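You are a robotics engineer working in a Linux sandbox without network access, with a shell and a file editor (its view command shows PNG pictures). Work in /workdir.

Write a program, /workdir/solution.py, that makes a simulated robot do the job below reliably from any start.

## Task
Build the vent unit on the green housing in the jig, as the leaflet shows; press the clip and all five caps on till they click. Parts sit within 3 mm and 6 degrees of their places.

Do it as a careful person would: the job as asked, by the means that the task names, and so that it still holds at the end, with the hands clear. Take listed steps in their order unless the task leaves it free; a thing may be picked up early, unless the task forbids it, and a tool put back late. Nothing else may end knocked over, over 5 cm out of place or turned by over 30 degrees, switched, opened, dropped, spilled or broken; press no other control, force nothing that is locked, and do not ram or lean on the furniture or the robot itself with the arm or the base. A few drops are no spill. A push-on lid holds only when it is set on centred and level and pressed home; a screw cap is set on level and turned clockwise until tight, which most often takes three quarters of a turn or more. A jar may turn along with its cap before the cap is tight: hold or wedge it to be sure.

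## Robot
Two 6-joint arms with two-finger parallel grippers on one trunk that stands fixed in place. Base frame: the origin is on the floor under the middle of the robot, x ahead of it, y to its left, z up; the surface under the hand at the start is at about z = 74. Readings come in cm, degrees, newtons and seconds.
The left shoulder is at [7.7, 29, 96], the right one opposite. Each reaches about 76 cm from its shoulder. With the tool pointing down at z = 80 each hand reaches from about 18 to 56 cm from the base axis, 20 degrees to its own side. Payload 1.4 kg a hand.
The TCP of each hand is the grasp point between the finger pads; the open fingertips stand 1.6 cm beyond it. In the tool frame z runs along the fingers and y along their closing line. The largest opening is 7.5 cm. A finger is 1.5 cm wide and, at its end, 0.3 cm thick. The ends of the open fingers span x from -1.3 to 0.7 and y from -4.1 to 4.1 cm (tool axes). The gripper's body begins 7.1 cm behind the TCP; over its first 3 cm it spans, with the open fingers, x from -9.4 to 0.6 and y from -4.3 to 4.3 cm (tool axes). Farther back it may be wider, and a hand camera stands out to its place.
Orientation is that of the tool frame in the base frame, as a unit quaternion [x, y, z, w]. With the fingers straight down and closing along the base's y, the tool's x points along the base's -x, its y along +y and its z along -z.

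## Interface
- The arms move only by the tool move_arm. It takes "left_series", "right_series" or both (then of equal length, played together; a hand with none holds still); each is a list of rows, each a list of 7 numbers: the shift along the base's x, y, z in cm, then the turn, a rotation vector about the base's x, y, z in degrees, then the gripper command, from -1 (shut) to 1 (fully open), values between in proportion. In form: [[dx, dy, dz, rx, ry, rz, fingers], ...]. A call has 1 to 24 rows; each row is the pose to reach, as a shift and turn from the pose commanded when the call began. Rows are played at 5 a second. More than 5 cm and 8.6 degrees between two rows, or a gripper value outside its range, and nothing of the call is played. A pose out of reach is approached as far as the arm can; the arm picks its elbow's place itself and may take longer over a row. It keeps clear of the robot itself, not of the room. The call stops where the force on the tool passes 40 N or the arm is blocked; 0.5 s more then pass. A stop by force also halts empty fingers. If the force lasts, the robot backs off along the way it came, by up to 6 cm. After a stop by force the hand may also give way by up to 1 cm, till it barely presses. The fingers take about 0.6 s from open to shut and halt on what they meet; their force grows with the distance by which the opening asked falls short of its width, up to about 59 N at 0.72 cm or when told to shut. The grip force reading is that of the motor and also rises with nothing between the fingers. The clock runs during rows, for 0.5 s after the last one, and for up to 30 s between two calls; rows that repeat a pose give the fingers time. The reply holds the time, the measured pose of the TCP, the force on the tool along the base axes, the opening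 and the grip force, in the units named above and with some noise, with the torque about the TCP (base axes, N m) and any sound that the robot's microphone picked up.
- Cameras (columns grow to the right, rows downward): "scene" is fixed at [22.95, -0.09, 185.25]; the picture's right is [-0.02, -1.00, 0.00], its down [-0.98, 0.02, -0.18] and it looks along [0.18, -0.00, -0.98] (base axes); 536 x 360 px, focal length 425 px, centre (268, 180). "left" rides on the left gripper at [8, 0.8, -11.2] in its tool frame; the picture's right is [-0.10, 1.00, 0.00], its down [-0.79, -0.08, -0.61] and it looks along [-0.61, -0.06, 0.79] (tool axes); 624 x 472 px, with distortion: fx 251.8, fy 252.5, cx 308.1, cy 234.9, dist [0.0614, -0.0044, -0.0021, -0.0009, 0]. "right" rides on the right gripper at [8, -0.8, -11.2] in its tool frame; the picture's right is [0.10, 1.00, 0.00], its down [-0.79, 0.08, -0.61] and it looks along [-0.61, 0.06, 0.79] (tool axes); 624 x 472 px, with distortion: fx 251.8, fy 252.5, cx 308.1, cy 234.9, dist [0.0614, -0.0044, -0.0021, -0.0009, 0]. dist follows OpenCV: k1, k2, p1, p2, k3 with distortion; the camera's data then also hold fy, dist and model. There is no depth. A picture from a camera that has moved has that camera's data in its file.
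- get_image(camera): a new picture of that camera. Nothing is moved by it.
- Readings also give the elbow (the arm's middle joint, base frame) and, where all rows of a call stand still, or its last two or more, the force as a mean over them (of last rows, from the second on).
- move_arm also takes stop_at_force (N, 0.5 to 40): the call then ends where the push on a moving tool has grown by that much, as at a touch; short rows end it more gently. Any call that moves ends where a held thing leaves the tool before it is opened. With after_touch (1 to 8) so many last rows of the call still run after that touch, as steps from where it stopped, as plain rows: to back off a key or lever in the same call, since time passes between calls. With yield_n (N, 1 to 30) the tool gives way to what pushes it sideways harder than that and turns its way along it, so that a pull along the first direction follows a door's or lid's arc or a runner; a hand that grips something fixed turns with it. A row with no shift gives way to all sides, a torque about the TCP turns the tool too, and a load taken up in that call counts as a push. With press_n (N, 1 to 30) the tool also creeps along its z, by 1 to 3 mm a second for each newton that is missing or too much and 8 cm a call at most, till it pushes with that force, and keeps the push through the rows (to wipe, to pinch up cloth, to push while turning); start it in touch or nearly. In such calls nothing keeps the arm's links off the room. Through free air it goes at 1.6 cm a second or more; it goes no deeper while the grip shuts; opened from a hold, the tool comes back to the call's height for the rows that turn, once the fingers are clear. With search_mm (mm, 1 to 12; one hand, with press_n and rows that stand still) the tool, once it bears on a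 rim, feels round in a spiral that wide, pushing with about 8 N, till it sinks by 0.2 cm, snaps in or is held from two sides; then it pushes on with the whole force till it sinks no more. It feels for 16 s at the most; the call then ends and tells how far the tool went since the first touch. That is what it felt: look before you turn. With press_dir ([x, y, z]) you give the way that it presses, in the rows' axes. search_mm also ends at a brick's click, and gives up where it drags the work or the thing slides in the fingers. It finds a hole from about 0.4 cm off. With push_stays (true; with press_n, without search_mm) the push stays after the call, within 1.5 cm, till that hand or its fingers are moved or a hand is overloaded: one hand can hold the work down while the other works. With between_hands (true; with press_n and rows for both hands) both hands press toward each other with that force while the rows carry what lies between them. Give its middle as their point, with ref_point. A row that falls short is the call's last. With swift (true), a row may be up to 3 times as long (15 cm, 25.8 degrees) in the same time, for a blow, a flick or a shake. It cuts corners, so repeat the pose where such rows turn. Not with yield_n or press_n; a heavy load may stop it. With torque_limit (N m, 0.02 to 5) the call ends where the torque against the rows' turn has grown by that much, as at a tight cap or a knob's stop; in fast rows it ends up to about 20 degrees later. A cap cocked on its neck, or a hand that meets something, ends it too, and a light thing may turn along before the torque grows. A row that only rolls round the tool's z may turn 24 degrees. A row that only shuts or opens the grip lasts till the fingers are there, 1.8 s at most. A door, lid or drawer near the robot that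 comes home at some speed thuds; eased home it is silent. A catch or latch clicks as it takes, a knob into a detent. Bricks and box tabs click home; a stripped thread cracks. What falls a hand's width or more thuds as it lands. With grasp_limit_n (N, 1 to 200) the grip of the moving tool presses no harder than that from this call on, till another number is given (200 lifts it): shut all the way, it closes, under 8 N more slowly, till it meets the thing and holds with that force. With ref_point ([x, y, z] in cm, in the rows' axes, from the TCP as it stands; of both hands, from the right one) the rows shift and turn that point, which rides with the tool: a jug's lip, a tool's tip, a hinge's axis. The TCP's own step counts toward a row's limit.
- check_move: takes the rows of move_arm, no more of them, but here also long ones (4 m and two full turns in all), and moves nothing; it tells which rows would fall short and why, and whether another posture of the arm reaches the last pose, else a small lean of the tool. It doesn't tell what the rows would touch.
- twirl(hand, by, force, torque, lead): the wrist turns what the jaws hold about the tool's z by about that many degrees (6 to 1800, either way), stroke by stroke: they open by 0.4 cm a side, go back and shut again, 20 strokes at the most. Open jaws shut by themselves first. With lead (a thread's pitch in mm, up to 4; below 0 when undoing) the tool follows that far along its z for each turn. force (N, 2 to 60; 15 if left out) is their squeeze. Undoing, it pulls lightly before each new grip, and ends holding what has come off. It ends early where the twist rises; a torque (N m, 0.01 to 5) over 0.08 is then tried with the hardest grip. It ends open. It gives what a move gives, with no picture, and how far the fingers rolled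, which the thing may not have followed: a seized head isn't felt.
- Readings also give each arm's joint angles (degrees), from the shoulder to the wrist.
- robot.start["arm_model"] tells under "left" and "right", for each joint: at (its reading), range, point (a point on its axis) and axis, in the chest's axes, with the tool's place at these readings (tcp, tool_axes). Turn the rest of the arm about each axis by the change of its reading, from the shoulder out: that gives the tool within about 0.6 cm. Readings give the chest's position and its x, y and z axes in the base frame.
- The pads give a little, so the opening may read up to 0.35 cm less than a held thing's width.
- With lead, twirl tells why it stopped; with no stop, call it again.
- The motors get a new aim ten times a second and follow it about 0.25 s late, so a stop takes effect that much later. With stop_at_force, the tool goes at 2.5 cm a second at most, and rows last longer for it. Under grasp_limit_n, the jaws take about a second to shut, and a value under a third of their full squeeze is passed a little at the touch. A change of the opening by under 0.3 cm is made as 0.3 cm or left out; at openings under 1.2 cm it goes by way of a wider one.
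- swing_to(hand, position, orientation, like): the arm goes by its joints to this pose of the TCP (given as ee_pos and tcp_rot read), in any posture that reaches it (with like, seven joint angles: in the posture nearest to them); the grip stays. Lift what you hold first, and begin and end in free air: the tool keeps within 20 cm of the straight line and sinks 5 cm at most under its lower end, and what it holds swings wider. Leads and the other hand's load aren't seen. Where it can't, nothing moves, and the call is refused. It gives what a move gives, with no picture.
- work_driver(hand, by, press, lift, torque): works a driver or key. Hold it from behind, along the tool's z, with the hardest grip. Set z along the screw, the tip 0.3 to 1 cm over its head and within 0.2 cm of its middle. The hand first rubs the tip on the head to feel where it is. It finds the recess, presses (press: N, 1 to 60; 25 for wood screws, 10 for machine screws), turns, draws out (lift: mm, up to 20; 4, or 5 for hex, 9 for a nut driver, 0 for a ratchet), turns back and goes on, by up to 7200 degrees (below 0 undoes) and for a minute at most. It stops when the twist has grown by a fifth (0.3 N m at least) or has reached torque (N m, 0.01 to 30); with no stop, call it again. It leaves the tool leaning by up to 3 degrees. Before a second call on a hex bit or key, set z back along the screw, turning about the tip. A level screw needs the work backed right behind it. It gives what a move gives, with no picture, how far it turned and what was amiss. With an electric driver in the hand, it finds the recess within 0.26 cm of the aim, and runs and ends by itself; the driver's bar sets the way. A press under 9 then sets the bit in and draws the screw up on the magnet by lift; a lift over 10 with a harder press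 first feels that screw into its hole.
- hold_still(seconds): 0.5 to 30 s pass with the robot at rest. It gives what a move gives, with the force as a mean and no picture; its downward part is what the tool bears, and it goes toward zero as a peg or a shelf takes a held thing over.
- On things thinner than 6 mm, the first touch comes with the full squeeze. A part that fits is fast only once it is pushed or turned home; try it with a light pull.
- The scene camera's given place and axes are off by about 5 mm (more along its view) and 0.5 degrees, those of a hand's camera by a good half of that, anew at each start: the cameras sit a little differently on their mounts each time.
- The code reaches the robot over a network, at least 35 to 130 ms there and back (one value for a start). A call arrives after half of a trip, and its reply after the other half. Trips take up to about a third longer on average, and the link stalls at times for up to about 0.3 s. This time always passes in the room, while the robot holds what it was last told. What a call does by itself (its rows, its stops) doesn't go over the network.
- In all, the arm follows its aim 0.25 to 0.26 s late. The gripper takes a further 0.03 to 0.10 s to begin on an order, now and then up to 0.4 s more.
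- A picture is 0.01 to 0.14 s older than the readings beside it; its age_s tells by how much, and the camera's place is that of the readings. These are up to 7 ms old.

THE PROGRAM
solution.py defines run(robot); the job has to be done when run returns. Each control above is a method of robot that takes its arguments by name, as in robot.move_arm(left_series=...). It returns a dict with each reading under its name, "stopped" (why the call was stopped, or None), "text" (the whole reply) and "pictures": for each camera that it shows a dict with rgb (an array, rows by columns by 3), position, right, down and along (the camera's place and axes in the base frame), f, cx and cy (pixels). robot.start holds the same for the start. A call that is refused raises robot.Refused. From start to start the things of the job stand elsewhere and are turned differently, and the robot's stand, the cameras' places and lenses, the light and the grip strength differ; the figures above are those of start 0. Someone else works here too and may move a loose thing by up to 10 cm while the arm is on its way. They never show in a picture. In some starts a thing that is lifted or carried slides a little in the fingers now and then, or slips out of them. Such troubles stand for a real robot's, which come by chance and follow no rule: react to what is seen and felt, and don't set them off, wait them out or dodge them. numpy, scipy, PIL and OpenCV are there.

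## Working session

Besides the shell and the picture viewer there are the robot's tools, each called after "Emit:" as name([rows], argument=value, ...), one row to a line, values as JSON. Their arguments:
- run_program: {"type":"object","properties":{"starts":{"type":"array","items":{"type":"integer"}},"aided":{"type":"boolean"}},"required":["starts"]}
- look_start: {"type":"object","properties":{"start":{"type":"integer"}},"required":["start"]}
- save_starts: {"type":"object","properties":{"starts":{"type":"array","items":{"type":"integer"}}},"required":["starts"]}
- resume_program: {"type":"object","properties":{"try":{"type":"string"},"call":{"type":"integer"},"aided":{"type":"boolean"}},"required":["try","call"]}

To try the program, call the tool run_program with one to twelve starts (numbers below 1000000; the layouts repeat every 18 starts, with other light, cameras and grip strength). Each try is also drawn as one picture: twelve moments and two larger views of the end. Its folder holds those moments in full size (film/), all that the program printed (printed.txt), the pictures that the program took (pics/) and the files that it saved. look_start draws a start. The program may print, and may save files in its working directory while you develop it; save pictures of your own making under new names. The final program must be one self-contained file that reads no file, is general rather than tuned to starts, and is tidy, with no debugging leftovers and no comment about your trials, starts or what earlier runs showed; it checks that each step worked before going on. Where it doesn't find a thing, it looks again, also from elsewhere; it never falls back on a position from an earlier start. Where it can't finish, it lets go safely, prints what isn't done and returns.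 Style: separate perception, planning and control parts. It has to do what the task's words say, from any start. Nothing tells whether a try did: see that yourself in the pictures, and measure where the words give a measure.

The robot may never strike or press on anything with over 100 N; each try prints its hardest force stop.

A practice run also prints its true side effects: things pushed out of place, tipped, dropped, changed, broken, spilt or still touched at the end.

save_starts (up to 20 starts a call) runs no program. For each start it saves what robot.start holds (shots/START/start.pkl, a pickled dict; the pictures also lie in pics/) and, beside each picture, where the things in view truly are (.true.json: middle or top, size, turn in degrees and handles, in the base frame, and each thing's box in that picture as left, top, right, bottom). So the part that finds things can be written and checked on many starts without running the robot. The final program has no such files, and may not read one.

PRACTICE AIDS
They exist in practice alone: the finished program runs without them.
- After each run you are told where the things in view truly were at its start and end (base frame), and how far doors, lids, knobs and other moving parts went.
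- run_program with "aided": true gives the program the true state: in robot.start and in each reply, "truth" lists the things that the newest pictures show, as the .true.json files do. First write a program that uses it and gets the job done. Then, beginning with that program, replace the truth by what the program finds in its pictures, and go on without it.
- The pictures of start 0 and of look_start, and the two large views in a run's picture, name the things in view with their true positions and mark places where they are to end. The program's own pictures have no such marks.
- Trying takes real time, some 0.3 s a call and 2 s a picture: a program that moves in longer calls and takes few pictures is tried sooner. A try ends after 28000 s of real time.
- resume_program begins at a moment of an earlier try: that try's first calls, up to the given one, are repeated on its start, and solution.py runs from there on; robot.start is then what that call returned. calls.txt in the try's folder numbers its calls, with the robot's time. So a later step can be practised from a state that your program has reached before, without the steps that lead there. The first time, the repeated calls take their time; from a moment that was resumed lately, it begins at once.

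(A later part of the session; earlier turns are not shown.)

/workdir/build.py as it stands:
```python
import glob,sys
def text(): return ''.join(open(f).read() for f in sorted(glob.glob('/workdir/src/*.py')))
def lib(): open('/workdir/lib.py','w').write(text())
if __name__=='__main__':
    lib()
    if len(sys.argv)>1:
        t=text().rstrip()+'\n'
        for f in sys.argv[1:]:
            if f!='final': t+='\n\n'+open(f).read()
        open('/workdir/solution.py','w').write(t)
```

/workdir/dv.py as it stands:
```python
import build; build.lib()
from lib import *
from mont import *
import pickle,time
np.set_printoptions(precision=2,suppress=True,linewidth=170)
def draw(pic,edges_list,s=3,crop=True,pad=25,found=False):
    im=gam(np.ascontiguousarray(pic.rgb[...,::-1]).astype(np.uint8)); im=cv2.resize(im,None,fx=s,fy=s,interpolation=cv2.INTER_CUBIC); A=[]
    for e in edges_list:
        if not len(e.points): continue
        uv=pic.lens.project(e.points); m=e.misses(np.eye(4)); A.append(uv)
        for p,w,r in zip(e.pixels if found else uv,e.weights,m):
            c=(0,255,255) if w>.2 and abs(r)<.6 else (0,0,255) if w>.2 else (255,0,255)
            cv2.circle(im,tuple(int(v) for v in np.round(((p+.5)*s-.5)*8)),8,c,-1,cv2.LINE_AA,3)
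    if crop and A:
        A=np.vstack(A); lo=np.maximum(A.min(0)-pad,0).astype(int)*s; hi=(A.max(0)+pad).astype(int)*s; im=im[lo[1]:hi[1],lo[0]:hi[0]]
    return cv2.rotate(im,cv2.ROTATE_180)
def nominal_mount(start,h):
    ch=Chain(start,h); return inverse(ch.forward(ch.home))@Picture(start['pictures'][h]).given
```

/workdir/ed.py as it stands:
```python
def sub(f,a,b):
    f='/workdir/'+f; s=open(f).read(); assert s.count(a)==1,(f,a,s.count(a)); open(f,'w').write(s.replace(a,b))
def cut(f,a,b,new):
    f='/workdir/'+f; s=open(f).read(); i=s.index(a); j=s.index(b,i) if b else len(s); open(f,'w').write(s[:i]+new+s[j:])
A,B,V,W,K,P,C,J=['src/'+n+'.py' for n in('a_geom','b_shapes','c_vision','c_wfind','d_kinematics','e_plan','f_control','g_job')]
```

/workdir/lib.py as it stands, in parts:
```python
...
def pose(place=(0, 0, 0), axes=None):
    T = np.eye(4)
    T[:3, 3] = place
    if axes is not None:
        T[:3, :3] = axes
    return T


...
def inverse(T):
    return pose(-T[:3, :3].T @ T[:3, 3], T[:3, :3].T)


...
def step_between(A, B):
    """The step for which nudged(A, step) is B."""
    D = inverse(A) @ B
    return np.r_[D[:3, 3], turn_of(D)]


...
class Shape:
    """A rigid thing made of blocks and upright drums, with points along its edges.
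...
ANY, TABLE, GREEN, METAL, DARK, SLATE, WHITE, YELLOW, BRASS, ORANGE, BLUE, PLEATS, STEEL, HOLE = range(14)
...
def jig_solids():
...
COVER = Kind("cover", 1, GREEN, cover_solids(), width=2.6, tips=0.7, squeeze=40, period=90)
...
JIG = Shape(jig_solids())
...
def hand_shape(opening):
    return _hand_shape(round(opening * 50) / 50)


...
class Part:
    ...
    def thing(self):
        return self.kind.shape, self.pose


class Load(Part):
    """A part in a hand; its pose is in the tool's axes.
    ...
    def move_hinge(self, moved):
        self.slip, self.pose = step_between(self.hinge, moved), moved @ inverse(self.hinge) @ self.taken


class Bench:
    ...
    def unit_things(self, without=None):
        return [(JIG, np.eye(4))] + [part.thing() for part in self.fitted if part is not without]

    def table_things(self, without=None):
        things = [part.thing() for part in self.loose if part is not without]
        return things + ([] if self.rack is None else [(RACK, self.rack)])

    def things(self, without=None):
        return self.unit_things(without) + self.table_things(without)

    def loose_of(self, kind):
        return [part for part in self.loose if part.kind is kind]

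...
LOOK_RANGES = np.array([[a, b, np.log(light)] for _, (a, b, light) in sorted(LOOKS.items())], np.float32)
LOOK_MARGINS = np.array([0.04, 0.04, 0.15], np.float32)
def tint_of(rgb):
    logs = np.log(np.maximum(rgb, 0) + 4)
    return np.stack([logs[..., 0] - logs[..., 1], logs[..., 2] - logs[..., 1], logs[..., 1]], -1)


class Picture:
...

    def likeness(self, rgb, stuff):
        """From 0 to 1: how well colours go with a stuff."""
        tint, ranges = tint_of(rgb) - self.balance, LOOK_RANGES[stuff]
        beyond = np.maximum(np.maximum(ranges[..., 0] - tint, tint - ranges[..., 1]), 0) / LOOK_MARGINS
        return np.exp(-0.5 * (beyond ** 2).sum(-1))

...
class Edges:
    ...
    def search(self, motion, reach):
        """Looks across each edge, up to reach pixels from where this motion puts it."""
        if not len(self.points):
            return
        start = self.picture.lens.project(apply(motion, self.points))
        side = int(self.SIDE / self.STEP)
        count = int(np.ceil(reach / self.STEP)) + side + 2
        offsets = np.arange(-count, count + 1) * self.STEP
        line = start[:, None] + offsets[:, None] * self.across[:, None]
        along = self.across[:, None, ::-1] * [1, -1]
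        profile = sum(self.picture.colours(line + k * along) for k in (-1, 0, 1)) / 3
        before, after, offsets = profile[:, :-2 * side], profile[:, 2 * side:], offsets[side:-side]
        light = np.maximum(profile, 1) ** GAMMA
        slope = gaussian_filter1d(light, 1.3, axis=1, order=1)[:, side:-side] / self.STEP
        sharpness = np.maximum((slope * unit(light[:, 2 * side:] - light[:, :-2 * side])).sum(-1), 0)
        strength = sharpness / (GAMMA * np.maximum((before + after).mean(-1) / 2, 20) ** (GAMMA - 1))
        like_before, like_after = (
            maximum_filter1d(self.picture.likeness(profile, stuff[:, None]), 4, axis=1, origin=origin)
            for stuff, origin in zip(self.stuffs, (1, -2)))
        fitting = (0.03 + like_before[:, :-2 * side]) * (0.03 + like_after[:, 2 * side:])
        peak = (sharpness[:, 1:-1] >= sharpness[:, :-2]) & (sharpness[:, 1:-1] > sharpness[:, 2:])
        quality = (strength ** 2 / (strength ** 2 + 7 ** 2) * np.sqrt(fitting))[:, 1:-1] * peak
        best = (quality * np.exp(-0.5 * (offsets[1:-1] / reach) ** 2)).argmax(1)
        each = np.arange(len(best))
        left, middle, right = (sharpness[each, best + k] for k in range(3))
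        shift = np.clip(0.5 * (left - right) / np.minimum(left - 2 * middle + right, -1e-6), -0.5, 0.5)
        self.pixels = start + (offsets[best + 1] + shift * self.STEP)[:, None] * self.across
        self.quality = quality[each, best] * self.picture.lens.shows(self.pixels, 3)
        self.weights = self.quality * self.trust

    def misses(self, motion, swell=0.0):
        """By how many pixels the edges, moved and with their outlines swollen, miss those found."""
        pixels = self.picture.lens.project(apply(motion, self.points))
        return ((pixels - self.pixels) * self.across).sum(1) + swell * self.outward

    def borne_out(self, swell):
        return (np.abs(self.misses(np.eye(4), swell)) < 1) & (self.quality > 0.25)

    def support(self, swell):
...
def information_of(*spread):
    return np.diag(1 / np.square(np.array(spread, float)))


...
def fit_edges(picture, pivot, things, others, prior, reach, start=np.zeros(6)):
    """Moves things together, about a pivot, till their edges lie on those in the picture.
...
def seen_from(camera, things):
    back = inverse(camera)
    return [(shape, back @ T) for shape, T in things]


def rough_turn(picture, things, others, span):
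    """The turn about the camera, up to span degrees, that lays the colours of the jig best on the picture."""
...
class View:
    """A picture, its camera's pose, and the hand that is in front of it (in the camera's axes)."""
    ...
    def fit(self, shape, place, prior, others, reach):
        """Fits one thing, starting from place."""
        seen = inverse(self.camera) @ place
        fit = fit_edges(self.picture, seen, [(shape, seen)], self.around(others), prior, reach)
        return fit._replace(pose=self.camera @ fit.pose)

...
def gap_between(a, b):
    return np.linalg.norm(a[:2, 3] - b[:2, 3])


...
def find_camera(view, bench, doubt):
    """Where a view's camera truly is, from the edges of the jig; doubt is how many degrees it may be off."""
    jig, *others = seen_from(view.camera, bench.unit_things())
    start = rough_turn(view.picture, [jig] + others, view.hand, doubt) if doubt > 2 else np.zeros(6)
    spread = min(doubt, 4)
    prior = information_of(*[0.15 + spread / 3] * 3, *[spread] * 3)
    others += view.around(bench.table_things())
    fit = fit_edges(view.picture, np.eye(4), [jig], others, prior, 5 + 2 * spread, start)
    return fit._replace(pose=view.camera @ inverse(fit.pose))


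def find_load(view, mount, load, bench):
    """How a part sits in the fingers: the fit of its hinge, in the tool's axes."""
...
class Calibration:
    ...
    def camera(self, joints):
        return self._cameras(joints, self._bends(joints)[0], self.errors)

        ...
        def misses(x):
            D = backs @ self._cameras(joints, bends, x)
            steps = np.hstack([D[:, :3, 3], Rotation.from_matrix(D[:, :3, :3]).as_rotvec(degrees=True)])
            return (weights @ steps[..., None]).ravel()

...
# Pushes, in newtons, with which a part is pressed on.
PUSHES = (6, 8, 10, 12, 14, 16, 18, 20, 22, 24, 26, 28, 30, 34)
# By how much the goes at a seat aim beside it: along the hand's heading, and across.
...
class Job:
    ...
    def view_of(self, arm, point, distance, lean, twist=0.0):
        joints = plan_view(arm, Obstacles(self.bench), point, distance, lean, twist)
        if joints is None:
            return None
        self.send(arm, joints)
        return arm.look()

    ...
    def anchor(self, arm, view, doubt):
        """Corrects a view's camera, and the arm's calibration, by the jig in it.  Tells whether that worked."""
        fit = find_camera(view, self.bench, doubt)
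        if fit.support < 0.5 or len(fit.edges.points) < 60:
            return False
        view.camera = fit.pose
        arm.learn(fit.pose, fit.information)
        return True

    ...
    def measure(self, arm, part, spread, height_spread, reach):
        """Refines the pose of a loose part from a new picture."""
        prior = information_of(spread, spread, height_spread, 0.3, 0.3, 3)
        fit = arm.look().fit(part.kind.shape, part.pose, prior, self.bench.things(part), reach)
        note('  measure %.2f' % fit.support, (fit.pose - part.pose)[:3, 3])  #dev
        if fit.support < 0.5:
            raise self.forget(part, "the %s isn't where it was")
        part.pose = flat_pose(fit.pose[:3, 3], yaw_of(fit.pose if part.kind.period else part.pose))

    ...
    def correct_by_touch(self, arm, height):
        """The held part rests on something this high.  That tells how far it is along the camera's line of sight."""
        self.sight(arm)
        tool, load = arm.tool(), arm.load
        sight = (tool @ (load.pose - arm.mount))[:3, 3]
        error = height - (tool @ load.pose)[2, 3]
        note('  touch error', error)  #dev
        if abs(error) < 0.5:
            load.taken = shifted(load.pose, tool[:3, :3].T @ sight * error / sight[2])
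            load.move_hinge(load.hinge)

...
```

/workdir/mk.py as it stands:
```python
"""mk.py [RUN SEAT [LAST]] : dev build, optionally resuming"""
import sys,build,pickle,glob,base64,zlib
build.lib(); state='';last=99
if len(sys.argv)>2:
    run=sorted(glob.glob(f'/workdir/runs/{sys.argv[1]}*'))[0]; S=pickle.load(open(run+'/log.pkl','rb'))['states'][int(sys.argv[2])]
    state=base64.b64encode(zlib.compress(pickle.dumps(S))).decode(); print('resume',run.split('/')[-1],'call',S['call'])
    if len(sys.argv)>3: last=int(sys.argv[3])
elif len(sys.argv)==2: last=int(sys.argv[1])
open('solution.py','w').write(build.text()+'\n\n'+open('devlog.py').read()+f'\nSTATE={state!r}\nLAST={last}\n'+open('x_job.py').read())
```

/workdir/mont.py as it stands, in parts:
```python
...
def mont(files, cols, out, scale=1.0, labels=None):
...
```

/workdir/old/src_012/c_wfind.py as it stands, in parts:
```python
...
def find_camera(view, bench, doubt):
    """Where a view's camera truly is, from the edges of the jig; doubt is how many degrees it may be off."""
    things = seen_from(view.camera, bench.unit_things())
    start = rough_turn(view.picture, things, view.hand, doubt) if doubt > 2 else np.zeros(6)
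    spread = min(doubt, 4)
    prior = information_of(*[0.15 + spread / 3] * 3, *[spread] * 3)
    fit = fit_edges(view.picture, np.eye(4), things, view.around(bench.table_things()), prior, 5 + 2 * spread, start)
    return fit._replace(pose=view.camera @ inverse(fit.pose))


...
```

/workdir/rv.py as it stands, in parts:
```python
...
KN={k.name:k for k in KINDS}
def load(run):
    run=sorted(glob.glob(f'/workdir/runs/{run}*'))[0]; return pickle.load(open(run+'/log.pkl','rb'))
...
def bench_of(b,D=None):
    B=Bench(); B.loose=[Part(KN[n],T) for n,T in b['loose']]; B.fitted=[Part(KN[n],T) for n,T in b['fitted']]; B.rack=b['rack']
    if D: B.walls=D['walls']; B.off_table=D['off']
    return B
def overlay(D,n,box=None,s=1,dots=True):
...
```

View /workdir/v/m.png

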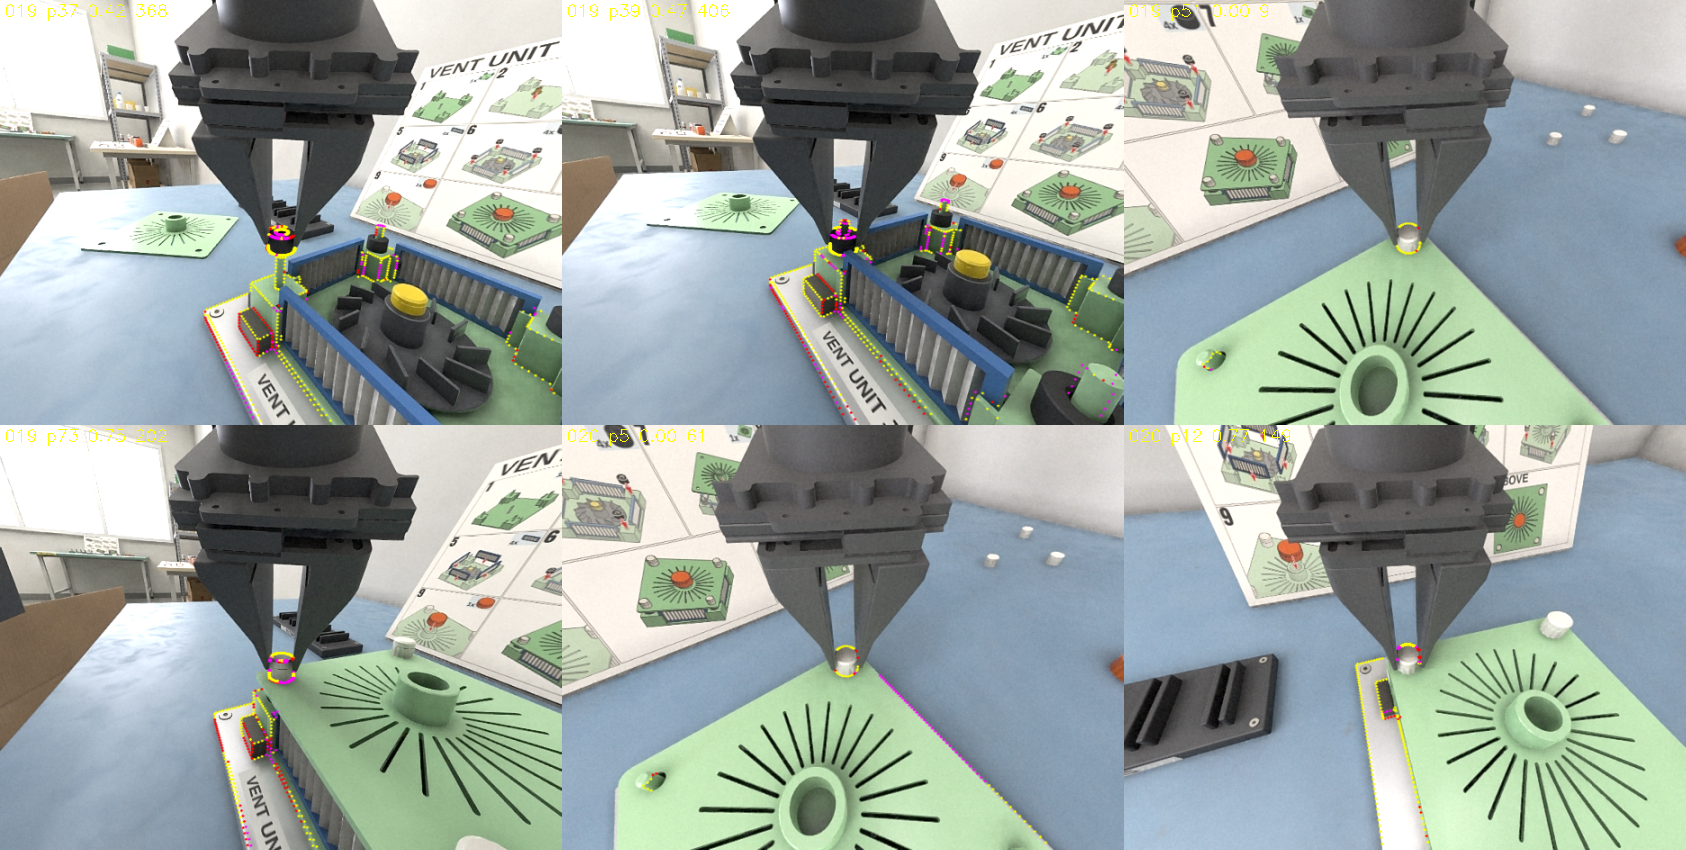

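```bash
cd /workdir && cat > t26.py <<'EOF'
from rv import *
ims=[];names=[]
for spec in sys.argv[1:]:
    run,ns=spec.split(':'); D=load(run)
    for n in map(int,ns.split(',')):
        fs=[f for f in D['fits'] if f['n']==n and f['name']!='jig' and len(f['uv'])]; f=max(fs,key=lambda f:f['support']); D2=dict(D,fits=[f])
        c=np.array([623,471])-f['uv'].mean(0); r=int(max(np.ptp(f['uv'],axis=0).max()*.7,24)); s=max(400//(2*r),1); x,y=c.astype(int)
        im=overlay(D2,n,(max(x-r,0),max(y-r,0),x+r,y+r),s,True); ims.append(cv2.resize(im,(400,400))); names.append(run+' p%d %.2f'%(n,f['support']))
mont(ims,4,'/workdir/v/m.png',1,names)
EOF
python3 t26.py 020:7,14,19,2,10,11,15,23
```

```text
(no output)
```

View /workdir/v/m.png

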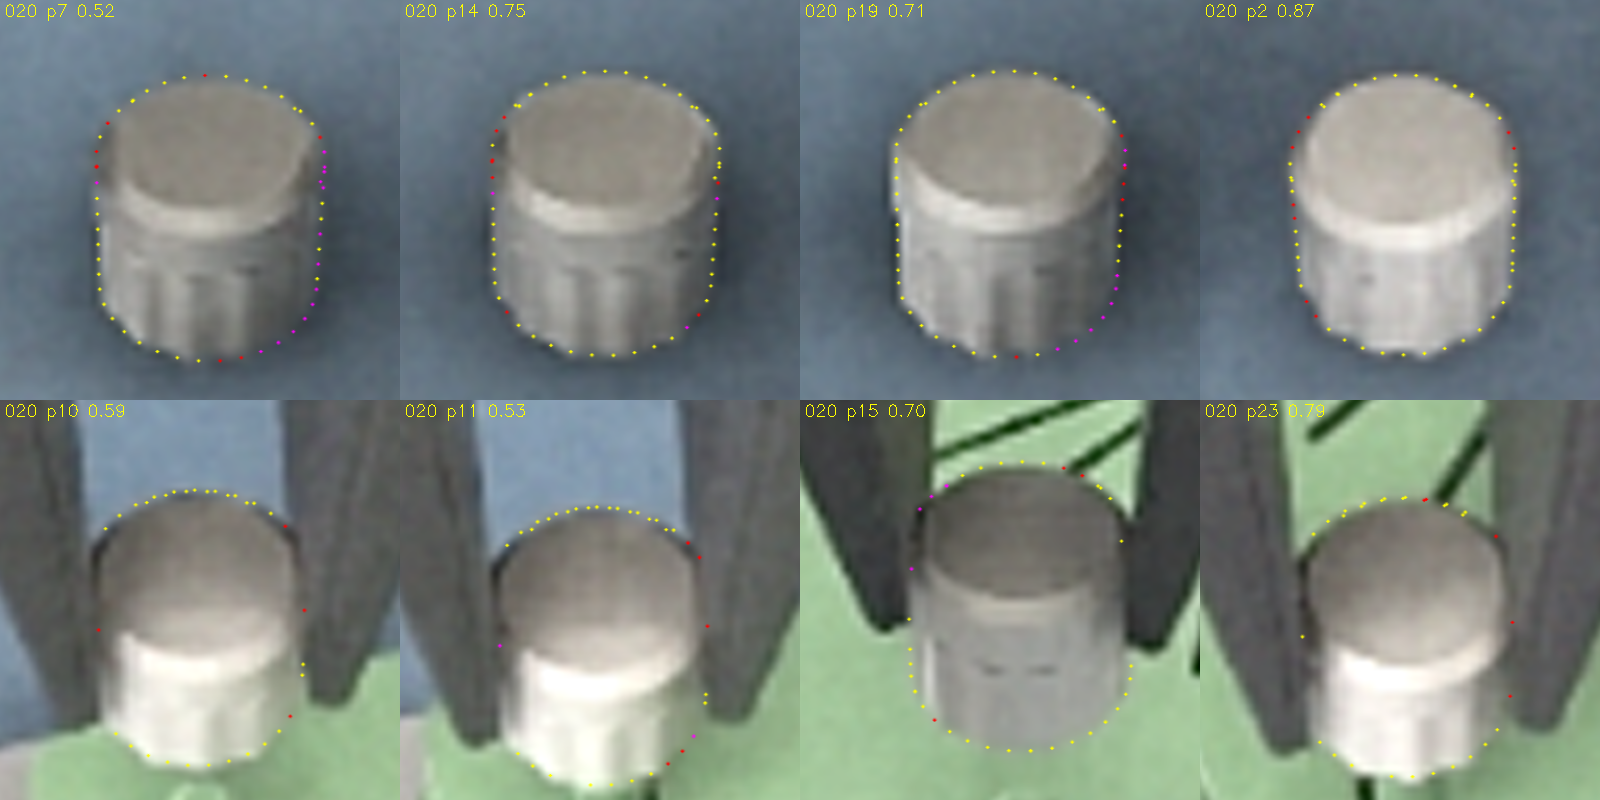

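```bash
cd /workdir && cat > t27.py <<'EOF'
"""refit all logged pictures of runs with the present code"""
from rv import *
import lib
for run in sys.argv[1:]:
    D=load(run); out={}
    for v in D['views']:
        n=v['n']; B=bench_of(v['bench'],D); fs=[f for f in D['fits'] if f['n']==n]; view=view_of(v,False)
        if v['load']:
            k=KN[v['load'][0]]; L=Load(k,v['taken'],None); L.move_hinge(v['load'][1]@inverse(v['taken'])@L.hinge)
            f=find_load(view,v['mount'],L,B); out.setdefault('load '+k.name,[]).append(f.support)
            L.move_hinge(f.pose); view=View(view.picture,view.camera,seen_from(v['mount'],[(hand_shape(v['opening']),np.eye(4)),L.thing()]))
            g=find_camera(view,B,1); out.setdefault('anchor '+k.name,[]).append(g.support); out.setdefault('anchor dz '+k.name,[]).append((g.pose@inverse(v['mount'])@L.pose-view.camera@inverse(v['mount'])@L.pose)[2,3])
        elif len(fs)==1 and fs[0]['name']!='jig':
            k=KN[fs[0]['name']]; P=view.camera@fs[0]['pose']; p=min(B.loose_of(k),key=lambda p:gap_between(p.pose,P))
            f=view.fit(k.shape,p.pose,information_of(.8,.8,.25,.3,.3,3),B.things(p),16); out.setdefault('measure '+k.name,[]).append(f.support)
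    for k in sorted(out): print(run,k,np.array(out[k]))
EOF
cat dv.py | head -20; python3 build.py; python3 t27.py 019 020 > v/before.txt; cat > e3.py <<'EOF'
from ed import *
sub(V,'''    def likeness(self, rgb, stuff):
        """From 0 to 1: how well colours go with a stuff."""
        tint, ranges = tint_of(rgb) - self.balance, LOOK_RANGES[stuff]
        beyond = np.maximum(np.maximum(ranges[..., 0] - tint, tint - ranges[..., 1]), 0) / LOOK_MARGINS
''','''    def likeness(self, rgb, stuff, shade=1.0):
        """From 0 to 1: how well colours go with a stuff, which a shadow may have dimmed to this share."""
        tint, ranges = tint_of(rgb) - self.balance, LOOK_RANGES[stuff]
        lowest = ranges[..., 0] + np.array([0, 0, np.log(shade)], np.float32)
        beyond = np.maximum(np.maximum(lowest - tint, tint - ranges[..., 1]), 0) / LOOK_MARGINS
''')
sub(V,'self.picture.likeness(profile, stuff[:, None])','self.picture.likeness(profile, stuff[:, None], 0.55)')
sub(V,'''        return (np.abs(self.misses(np.eye(4), swell)) < 1) & (self.quality > 0.25)
''','''        tolerance = np.maximum(0.05 * self.picture.lens.focal[0] / self.points[:, 2], 1)
        return (np.abs(self.misses(np.eye(4), swell)) < tolerance) & (self.quality > 0.25)
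''')
sub(W,'''    jig, *others = seen_from(view.camera, bench.unit_things())
    start = rough_turn(view.picture, [jig] + others, view.hand, doubt) if doubt > 2 else np.zeros(6)
''','''    things = seen_from(view.camera, bench.unit_things())
    marks = [thing for thing in things if thing[0] in (JIG, COVER.shape)]
    others = [thing for thing in things if thing[0] not in (JIG, COVER.shape)]
    start = rough_turn(view.picture, things, view.hand, doubt) if doubt > 2 else np.zeros(6)
''')
sub(W,'fit_edges(view.picture, np.eye(4), [jig], others','fit_edges(view.picture, np.eye(4), marks, others')
sub(W,'from the edges of the jig; doubt is how many degrees it may be off."""','from the jig and the cover; doubt is how many degrees it may be off."""')
sub(J,'PUSHES = (6, 8, 10, 12, 14, 16, 18, 20, 22, 24, 26, 28, 30, 34)','PUSHES = (7, 12, 16, 20, 25, 30, 35)')
sub(J,'if abs(error) < 0.5:','if -0.9 < error < 0.6:')
EOF
python3 e3.py; python3 build.py;  python3 t27.py 019 020 > v/after.txt; paste -d'\n' v/before.txt v/after.txt
```

```text
import build; build.lib()
from lib import *
from mont import *
import pickle,time
np.set_printoptions(precision=2,suppress=True,linewidth=170)
def draw(pic,edges_list,s=3,crop=True,pad=25,found=False):
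    im=gam(np.ascontiguousarray(pic.rgb[...,::-1]).astype(np.uint8)); im=cv2.resize(im,None,fx=s,fy=s,interpolation=cv2.INTER_CUBIC); A=[]
    for e in edges_list:
        if not len(e.points): continue
        uv=pic.lens.project(e.points); m=e.misses(np.eye(4)); A.append(uv)
        for p,w,r in zip(e.pixels if found else uv,e.weights,m):
            c=(0,255,255) if w>.2 and abs(r)<.6 else (0,0,255) if w>.2 else (255,0,255)
            cv2.circle(im,tuple(int(v) for v in np.round(((p+.5)*s-.5)*8)),8,c,-1,cv2.LINE_AA,3)
    if crop and A:
        A=np.vstack(A); lo=np.maximum(A.min(0)-pad,0).astype(int)*s; hi=(A.max(0)+pad).astype(int)*s; im=im[lo[1]:hi[1],lo[0]:hi[0]]
    return cv2.rotate(im,cv2.ROTATE_180)
def nominal_mount(start,h):
    ch=Chain(start,h); return inverse(ch.forward(ch.home))@Picture(start['pictures'][h]).given
019 anchor corner cap [0.84 0.97 0.   0.98 0.93 0.99 0.9  0.85 0.82 0.74 0.62 0.64 0.73 0.75]
019 anchor corner cap [0.94 0.98 0.77 0.99 0.95 0.96 0.91 0.86 0.84 0.9  0.77 0.7  0.65 0.73]
019 anchor cover [0.98 0.98 0.97]
019 anchor cover [0.98 0.98 0.97]
019 anchor dust cap [0.74 0.68 0.63]
019 anchor dust cap [0.68 0.74 0.71]
019 anchor dz corner cap [-0.09 -0.01 -0.02 -0.14  0.03 -0.07 -0.03 -0.05  0.03  0.04 -0.05  0.1   0.09 -0.15]
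019 anchor dz corner cap [-0.14 -0.06 -0.02 -0.05  0.1   0.08 -0.07 -0.06 -0.02 -0.04 -0.03  0.03 -0.12 -0.23]
019 anchor dz cover [-0.02  0.03  0.09]
019 anchor dz cover [-0.02  0.03  0.09]
019 anchor dz dust cap [-0.    0.02  0.06]
019 anchor dz dust cap [-0.07 -0.05  0.01]
019 anchor dz filter [-0.08 -0.08  0.11  0.   -0.07  0.1 ]
019 anchor dz filter [-0.08 -0.08  0.11  0.   -0.07  0.1 ]
019 anchor dz rubber damper [-0.03 -0.06  0.15  0.01 -0.1   0.16 -0.06 -0.04  0.02  0.01  0.08 -0.03  0.04  0.03  0.03 -0.05]
019 anchor dz rubber damper [-0.03 -0.06  0.15  0.01 -0.1   0.16 -0.06 -0.04  0.02  0.01  0.08 -0.03  0.03  0.02  0.02 -0.05]
019 anchor filter [0.85 0.84 0.78 0.7  0.65 0.63]
019 anchor filter [0.85 0.84 0.84 0.7  0.65 0.66]
019 anchor rubber damper [0.79 0.77 0.75 0.79 0.76 0.72 0.79 0.71 0.82 0.77 0.68 0.58 0.53 0.42 0.45 0.47]
019 anchor rubber damper [0.79 0.77 0.77 0.79 0.76 0.72 0.79 0.72 0.82 0.78 0.71 0.6  0.54 0.43 0.45 0.49]
019 load corner cap [0.89 0.98 0.9  0.78 0.8  0.8  0.57 0.6  0.6  0.77 0.79 0.   0.83 0.56]
019 load corner cap [0.84 0.92 0.9  0.78 0.8  0.79 0.89 0.92 0.93 0.89 0.87 0.28 0.77 0.76]
019 load cover [0.97 0.97 0.93]
019 load cover [0.97 0.97 0.93]
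019 load dust cap [0.86 0.83 0.76]
019 load dust cap [0.86 0.83 0.76]
019 load filter [0.85 0.85 0.81 0.99 0.97 0.77]
019 load filter [0.85 0.85 0.81 0.99 0.97 0.77]
019 load rubber damper [0.98 0.91 0.59 0.89 0.98 0.91 0.98 0.91 0.77 0.9  0.68 0.58 0.59 0.59 0.93 0.79]
019 load rubber damper [0.98 0.91 0.59 0.89 0.98 0.91 0.98 0.91 0.77 0.9  0.68 0.58 0.68 0.59 0.93 0.77]
019 measure corner cap [0.99 0.99 0.91 0.63 0.92 0.91 0.95 0.68 0.89 0.64]
019 measure corner cap [0.99 0.99 0.91 0.87 0.92 0.91 0.95 0.81 0.92 0.86]
019 measure cover [1. 1.]
019 measure cover [1. 1.]
019 measure dust cap [0.97 0.73]
019 measure dust cap [0.97 0.73]
019 measure filter [0.9  0.98 0.97 0.86]
019 measure filter [0.9  0.98 0.97 0.86]
019 measure rubber damper [0.99 0.99 0.99 0.99 0.99 0.99 0.99 0.99]
019 measure rubber damper [0.99 0.99 0.99 0.99 0.99 0.99 0.99 0.99]
020 anchor corner cap [0.84 0.97 0.   0.99 0.99 0.77 0.87 0.9  0.9  0.56 0.54 0.6 ]
020 anchor corner cap [0.89 0.96 0.73 0.92 0.96 0.95 0.9  0.91 0.89 0.58 0.53 0.58]
020 anchor dust cap [0.92 0.85 0.86]
020 anchor dust cap [0.88 0.83 0.86]
020 anchor dz corner cap [-0.05  0.02 -0.02 -0.24 -0.09 -0.22 -0.03  0.05 -0.06 -0.03 -0.01 -0.03]
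020 anchor dz corner cap [-0.07 -0.01 -0.16 -0.11  0.19  0.23 -0.02  0.06 -0.03 -0.1  -0.1  -0.11]
020 anchor dz dust cap [-0.02  0.02  0.09]
020 anchor dz dust cap [-0.07 -0.04  0.04]
020 load corner cap [0.87 0.9  0.78 0.59 0.52 0.3  0.66 0.64 0.68 0.61 0.79 0.75]
020 load corner cap [0.87 0.9  0.78 0.77 0.63 0.41 0.81 0.8  0.85 0.82 0.8  0.75]
020 load dust cap [0.61 0.68 0.73]
020 load dust cap [0.61 0.68 0.73]
020 measure corner cap [0.94 0.87 0.86 0.6  0.96 0.91 0.86 0.72 0.91 0.65 0.96 0.91]
020 measure corner cap [0.94 0.87 0.86 0.8  0.96 0.91 0.86 0.78 0.91 0.83 0.96 0.91]
020 measure dust cap [0.95 0.77]
020 measure dust cap [0.95 0.77]
```

```bash
cd /workdir && cat > t28.py <<'EOF'
from rv import *
sol=jig_solids(); BASE=Shape([s for s in sol if s.stuff in(METAL,DARK)]); HOU=Shape([s for s in sol if s.stuff not in(METAL,DARK)])
for run in sys.argv[1:]:
    D=load(run)
    for v in D['views']:
        if not v['load'] and len(v['bench']['fitted'])>0 or len(v['bench']['fitted'])>11: continue
        if not any(f['n']==v['n'] and f['name']=='jig' for f in D['fits']): continue
        B=bench_of(v['bench'],D); view=view_of(v); oth=[p.thing() for p in B.fitted]+B.table_things(); cam=view.camera
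        for _ in range(2):
            pr=information_of(.07,.07,.003,.01,.01,.5)
            h=view.fit(HOU,np.eye(4),pr,[(BASE,np.eye(4))]+oth,3); b=view.fit(BASE,np.eye(4),pr,[(HOU,np.eye(4))]+oth,3)
        print(run,v['n'],v['side'][0],len(B.fitted),'hou %.2f %d'%(h.support,len(h.edges.points)),'base %.2f %d'%(b.support,len(b.edges.points)),step_between(b.pose,h.pose)[[0,1,5]])
EOF
python3 t28.py 019 017 | head -70
```

```text
019 3 l 5 hou 0.89 426 base 0.92 220 [ 0.04 -0.05 -0.03]
019 4 l 5 hou 0.85 399 base 0.92 215 [ 0.04 -0.05 -0.04]
019 5 l 5 hou 0.85 356 base 0.93 171 [ 0.04 -0.02 -0.06]
019 9 l 6 hou 0.74 370 base 0.67 180 [ 0.02 -0.01 -0.12]
019 10 l 6 hou 0.76 351 base 0.69 147 [ 0.01  0.04 -0.04]
019 11 l 6 hou 0.71 322 base 0.74 138 [0.01 0.06 0.02]
019 15 l 7 hou 0.74 417 base 0.84 197 [ 0.02 -0.02  0.07]
019 16 l 7 hou 0.76 413 base 0.76 215 [ 0.02 -0.02  0.09]
019 17 l 7 hou 0.65 350 base 0.80 130 [ 0.05 -0.01 -0.07]
019 21 l 8 hou 0.72 398 base 0.77 311 [ 0.01  0.03 -0.04]
019 22 l 8 hou 0.63 380 base 0.71 322 [ 0.02  0.05 -0.03]
019 23 l 8 hou 0.64 387 base 0.73 305 [ 0.02  0.05 -0.05]
019 24 l 8 hou 0.54 384 base 0.74 320 [ 0.02  0.07 -0.04]
019 25 l 8 hou 0.68 391 base 0.74 319 [0.02 0.05 0.06]
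019 29 r 9 hou 0.77 359 base 0.95 337 [ 0.04  0.01 -0.04]
019 30 r 9 hou 0.76 335 base 0.89 338 [ 0.03  0.   -0.08]
019 31 r 9 hou 0.70 293 base 0.90 312 [0.06 0.02 0.07]
019 35 r 10 hou 0.86 269 base 0.40 128 [-0.01 -0.01  0.08]
019 36 r 10 hou 0.86 259 base 0.32 134 [ 0.02 -0.    0.21]
019 37 r 10 hou 0.71 239 base 0.15 132 [-0.01 -0.01 -0.22]
019 38 r 10 hou 0.77 269 base 0.18 139 [-0.01  0.02  0.12]
019 39 r 10 hou 0.58 256 base 0.31 151 [-0.01 -0.04 -0.23]
019 43 l 11 hou 0.08 71 base 0.94 157 [ 0.01 -0.    0.17]
019 44 l 11 hou 0.09 70 base 0.94 154 [ 0.01 -0.    0.08]
019 45 l 11 hou 0.01 55 base 0.95 181 [ 0.    0.02 -0.07]
017 5 l 2 hou 0.88 520 base 0.95 266 [ 0.05 -0.02  0.02]
017 6 l 2 hou 0.95 498 base 0.93 253 [ 0.05 -0.02  0.01]
017 7 l 2 hou 0.94 481 base 0.96 242 [ 0.05 -0.02 -0.  ]
017 11 l 3 hou 0.95 444 base 0.91 345 [ 0.03 -0.06  0.04]
017 12 l 3 hou 0.95 485 base 0.79 302 [ 0.01 -0.    0.  ]
017 13 l 3 hou 0.79 458 base 0.93 218 [ 0.02 -0.06  0.13]
017 17 l 4 hou 0.87 458 base 0.84 218 [ 0.05 -0.02 -0.02]
017 18 l 4 hou 0.84 447 base 0.93 191 [ 0.03 -0.02  0.12]
017 19 l 4 hou 0.80 431 base 0.85 172 [ 0.02 -0.01  0.16]
017 23 l 5 hou 0.78 353 base 0.94 258 [ 0.03 -0.03  0.  ]
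017 24 l 5 hou 0.82 361 base 0.90 219 [ 0.04 -0.04  0.01]
017 25 l 5 hou 0.83 344 base 0.89 159 [-0.01 -0.02  0.1 ]
017 26 l 5 hou 0.81 373 base 0.89 217 [-0.01 -0.04  0.03]
017 27 l 5 hou 0.66 344 base 0.92 147 [-0.02 -0.04 -0.04]
017 31 l 6 hou 0.77 361 base 0.79 154 [ 0.01 -0.02  0.05]
017 32 l 6 hou 0.77 352 base 0.50 137 [0.01 0.02 0.05]
017 33 l 6 hou 0.77 299 base 0.82 128 [0.   0.03 0.12]
017 37 l 7 hou 0.62 416 base 0.86 205 [-0.01 -0.04 -0.  ]
017 38 l 7 hou 0.63 410 base 0.77 213 [-0.01 -0.02  0.02]
017 39 l 7 hou 0.37 344 base 0.94 104 [ 0.03 -0.   -0.05]
017 45 l 8 hou 0.83 376 base 0.84 312 [ 0.   -0.03  0.07]
017 46 l 8 hou 0.80 360 base 0.81 311 [ 0.   -0.03  0.11]
017 47 l 8 hou 0.67 332 base 0.70 356 [0.03 0.05 0.16]
017 51 r 9 hou 0.77 322 base 0.90 377 [0.04 0.07 0.07]
017 52 r 9 hou 0.65 314 base 0.90 374 [0.03 0.06 0.08]
017 53 r 9 hou 0.64 287 base 0.92 321 [0.05 0.07 0.13]
017 57 r 10 hou 0.66 277 base 0.61 135 [-0.07 -0.01 -0.36]
017 58 r 10 hou 0.69 269 base 0.58 135 [-0.06 -0.01 -0.28]
017 59 r 10 hou 0.78 252 base 0.44 133 [0.   0.01 0.02]
017 60 r 10 hou 0.77 273 base 0.48 140 [-0.01 -0.02 -0.1 ]
017 61 r 10 hou 0.59 258 base 0.49 151 [-0.01 -0.05 -0.45]
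017 65 l 11 hou 0.00 0 base 0.96 148 [-0.  0.  0.]
017 66 l 11 hou 0.00 0 base 0.94 148 [-0. -0.  0.]
017 67 l 11 hou 0.01 74 base 0.74 143 [0.01 0.01 0.11]
017 68 l 11 hou 0.73 75 base 0.92 150 [0.01 0.02 0.08]
017 69 l 11 hou 0.90 87 base 0.70 138 [-0.   -0.   -0.27]
017 70 l 11 hou 0.70 73 base 0.50 144 [-0.02  0.03  0.05]
017 71 l 11 hou 0.87 77 base 0.56 130 [ 0.02  0.01 -0.32]
```

```bash
cd /workdir && python3 - <<'EOF'
from ed import *
sub(J,'if fit.support < 0.5 or len(fit.edges.points) < 60:','if fit.support < (0.5 if doubt > 2 else 0.3) or len(fit.edges.points) < 60:')
sub(J,'        if fit.support < 0.5:\n            raise self.forget','        if fit.support < 0.45:\n            raise self.forget')
EOF
cat t14.py; python3 mk.py 99
```

```text
from rv import *
import json
class FakeArm(Arm):
    def __init__(s,st,side,H):
        s.side=side; s.chain=Chain(st,side); s.mount=nominal_mount(st,side); s.calibration=Calibration(s.chain,pose([-H[0],-H[1],-74]),s.mount); s.correction=np.eye(4); s.joints=s.aim=s.chain.home; s.opening=7.5; s.load=None
nm={'brass bush':BUSH,'fan wheel':FAN,'pleated filter':FILTER,'rubber damper':DAMPER,'slotted vent cover':COVER,'spindle clip':CLIP,'corner cap':CAP,'dust cap':DUST_CAP}
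for s in map(int,sys.argv[1:]):
    st=pickle.load(open(f'shots/{s}/start.pkl','rb')); H=HOUS[s]; B=Bench(); B.rack=pose([9,25.95,0])
    B.loose=[Part(nm[t['name']],flat_pose([t['centre'][0]-H[0],t['centre'][1]-H[1],1.2 if 'filter' in t['name'] else 0],t['yaw'])) for t in json.load(open(f'shots/{s}/pics/000_scene.true.json'))['things']]
    B.off_table=np.array([(-21,y) for y in range(-60,60)])
    arms=[FakeArm(st,h,H) for h in('left','right')]; o=[]; t=time.time()
    for seat in SEATS:
        if not B.loose_of(seat.kind): continue
        for k in range(3):
            tr=plan_transfer(arms,B,seat)
            if tr is None: part=B.loose_of(seat.kind)[0]; o.append('NONE-%s%s'%(seat.kind.name.split()[-1],part.pose[:2,3].round())); break
            part=tr.part; i=tr.seat
            o.append('%s%s%.0f/%.0f%s'%(seat.kind.name.split()[-1][:3],tr.arm.side[0].upper(),180-tilt_of(tr.grasp),tr.cost,'>' if not i else 't%.0f'%tilt_of(tr.place) if tilt_of(tr.place)>1 else '+%.1f'%(tr.place-seat.pose)[2,3] if (tr.place-seat.pose)[2,3]>.1 else ''))
            if i: break
            part.pose=tr.place
        B.loose.remove(part); B.fitted.append(Part(seat.kind,seat.pose))
    print(s,' '.join(o),'%.0fs'%(time.time()-t),flush=True)
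```

Emit:
run_program(starts=[18,22], aided=true)

```text
start 18: the program ran to its end; ended at 348 s after 241 calls; force stops 0; side effects: none; picture: runs/021_start18/film.png
truly, at the start (base frame, cm): brass bush middle [35.5, 9.0, 75.2], turned 87.0 degrees; fan wheel middle [65.0, -15.2, 75.1], turned 89.0 degrees; pleated filter middle [60.8, 38.0, 76.9], turned 0.0 degrees; rubber damper middle [52.8, -20.4, 74.6], turned -59.0 degrees; pleated filter middle [60.8, 33.5, 76.9], turned 0.0 degrees; rubber damper middle [43.9, -9.7, 74.6], turned -68.0 degrees; pleated filter middle [60.8, 29.0, 76.9], turned 0.0 degrees; rubber damper middle [38.4, -28.3, 74.6], turned -94.0 degrees; pleated filter middle [60.8, 24.5, 76.9], turned 0.0 degrees; rubber damper middle [33.5, -29.6, 74.6], turned 98.0 degrees; slotted vent cover middle [42.5, 35.9, 75.0], turned -126.0 degrees; spindle clip middle [65.6, 4.6, 74.5], turned 120.0 degrees; corner cap middle [36.4, 3.7, 74.7], turned 148.0 degrees; corner cap middle [48.3, -46.4, 74.7], turned 6.0 degrees; corner cap middle [47.6, -21.4, 74.7], turned -20.0 degrees; corner cap middle [48.6, -12.1, 74.7], turned 91.0 degrees
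truly, at the end (base frame, cm): brass bush middle [51.9, 5.3, 76.4], turned 48.0 degrees; fan wheel middle [52.0, 5.3, 76.6], turned 108.0 degrees; pleated filter middle [60.8, 38.0, 76.9], turned 0.0 degrees; rubber damper middle [52.8, -20.4, 74.6], turned -59.0 degrees; pleated filter middle [60.8, 33.5, 76.9], turned 0.0 degrees; rubber damper middle [43.9, -9.7, 74.6], turned -68.0 degrees; pleated filter middle [60.8, 29.0, 76.9], turned 0.0 degrees; rubber damper middle [38.4, -28.3, 74.6], turned -94.0 degrees; pleated filter middle [60.8, 24.5, 76.9], turned 0.0 degrees; rubber damper middle [33.5, -29.6, 74.6], turned 98.0 degrees; slotted vent cover middle [42.5, 35.9, 75.0], turned -126.0 degrees; spindle clip middle [65.6, 4.6, 74.5], turned 120.0 degrees; corner cap middle [36.4, 3.7, 74.7], turned 148.0 degrees; corner cap middle [48.3, -46.4, 74.7], turned 6.0 degrees; corner cap middle [47.6, -21.4, 74.7], turned -20.0 degrees; corner cap middle [48.6, -12.1, 74.7], turned 91.0 degrees
Beginning this step anew: the spindle clip isn't where it was
Beginning this step anew: the spindle clip isn't where it was
Beginning this step anew: the spindle clip isn't where it was
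Beginning this step anew: the spindle clip isn't where it was
Beginning this step anew: the spindle clip isn't where it was
Beginning this step anew: the spindle clip isn't where it was
Beginning this step anew: the spindle clip isn't where it was
Beginning this step anew: the spindle clip isn't where it was
Traceback (most recent call last):
  File "solution.py", line 1861, in run
    for seat in SEATS[first:LAST+1]: job.fill(seat)
                                     ~~~~~~~~^^^^^^
  File "solution.py", line 1834, in fill
    note('=== seat', k); return _fill(self, seat)
                                ~~~~~^^^^^^^^^^^^
  File "solution.py", line 1775, in fill
    raise Stuck("the %s can't be fitted" % seat.kind.name)
<run_path>.Stuck: the spindle clip can't be fitted

start 22: the program ran to its end; ended at 728 s after 439 calls; force stops 0; side effects: none; picture: runs/021_start22/film.png
truly, at the start (base frame, cm): brass bush middle [36.7, -10.5, 75.2], turned 8.0 degrees; fan wheel middle [63.3, -25.2, 75.1], turned -90.0 degrees; pleated filter middle [65.8, 33.0, 76.9], turned 0.0 degrees; rubber damper middle [52.3, -17.7, 74.6], turned 7.0 degrees; pleated filter middle [65.8, 28.5, 76.9], turned 0.0 degrees; rubber damper middle [54.9, -13.1, 74.6], turned -23.0 degrees; pleated filter middle [65.8, 24.0, 76.9], turned 0.0 degrees; rubber damper middle [48.6, -29.4, 74.6], turned 166.0 degrees; pleated filter middle [65.8, 19.5, 76.9], turned 0.0 degrees; rubber damper middle [40.6, -17.0, 74.6], turned 62.0 degrees; slotted vent cover middle [47.5, 38.2, 75.0], turned 94.0 degrees; spindle clip middle [41.9, -4.0, 74.5], turned 26.0 degrees; corner cap middle [42.0, -29.4, 74.7], turned 80.0 degrees; corner cap middle [73.0, -19.6, 74.7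], turned 175.0 degrees; corner cap middle [50.9, -13.8, 74.7], turned 81.0 degrees; corner cap middle [51.6, -36.7, 74.7], turned 122.0 degrees
truly, at the end (base frame, cm): fan wheel middle [56.7, 0.3, 76.6], turned -70.0 degrees; pleated filter middle [66.5, 1.8, 75.0], turned -108.0 degrees; rubber damper middle [52.3, -17.7, 74.6], turned 7.0 degrees; pleated filter middle [61.5, 0.3, 77.5], turned -90.0 degrees; rubber damper middle [54.9, -13.1, 74.6], turned -23.0 degrees; pleated filter middle [65.8, 24.0, 76.9], turned 0.0 degrees; rubber damper middle [48.6, -29.4, 74.6], turned 166.0 degrees; pleated filter middle [65.8, 19.5, 76.9], turned 0.0 degrees; rubber damper middle [40.6, -17.0, 74.6], turned 62.0 degrees; slotted vent cover middle [47.5, 38.2, 75.0], turned 94.0 degrees; spindle clip middle [56.7, 0.3, 78.2], turned 16.0 degrees; corner cap middle [42.0, -29.4, 74.7], turned 80.0 degrees; corner cap middle [73.0, -19.6, 74.7], turned 175.0 degrees; corner cap middle [50.9, -13.8, 74.7], turned 81.0 degrees; corner cap middle [51.6, -36.7, 74.7], turned 122.0 degrees; vent housing middle [56.7, 0.3, 77.4], turned -90.0 degrees
Beginning this step anew: the brass bush isn't where it was
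Beginning this step anew: the brass bush isn't where it was
Beginning this step anew: the filter doesn't sit on its place
Beginning this step anew: the filter doesn't sit on its place
Beginning this step anew: the filter isn't where it was
Beginning this step anew: the filter isn't where it was
Beginning this step anew: the filter isn't where it was
Beginning this step anew: the filter isn't where it was
Beginning this step anew: the filter isn't where it was
Beginning this step anew: the filter isn't where it was
Traceback (most recent call last):
  File "solution.py", line 1861, in run
    for seat in SEATS[first:LAST+1]: job.fill(seat)
                                     ~~~~~~~~^^^^^^
  File "solution.py", line 1834, in fill
    note('=== seat', k); return _fill(self, seat)
                                ~~~~~^^^^^^^^^^^^
  File "solution.py", line 1775, in fill
    raise Stuck("the %s can't be fitted" % seat.kind.name)
<run_path>.Stuck: the filter can't be fitted
```

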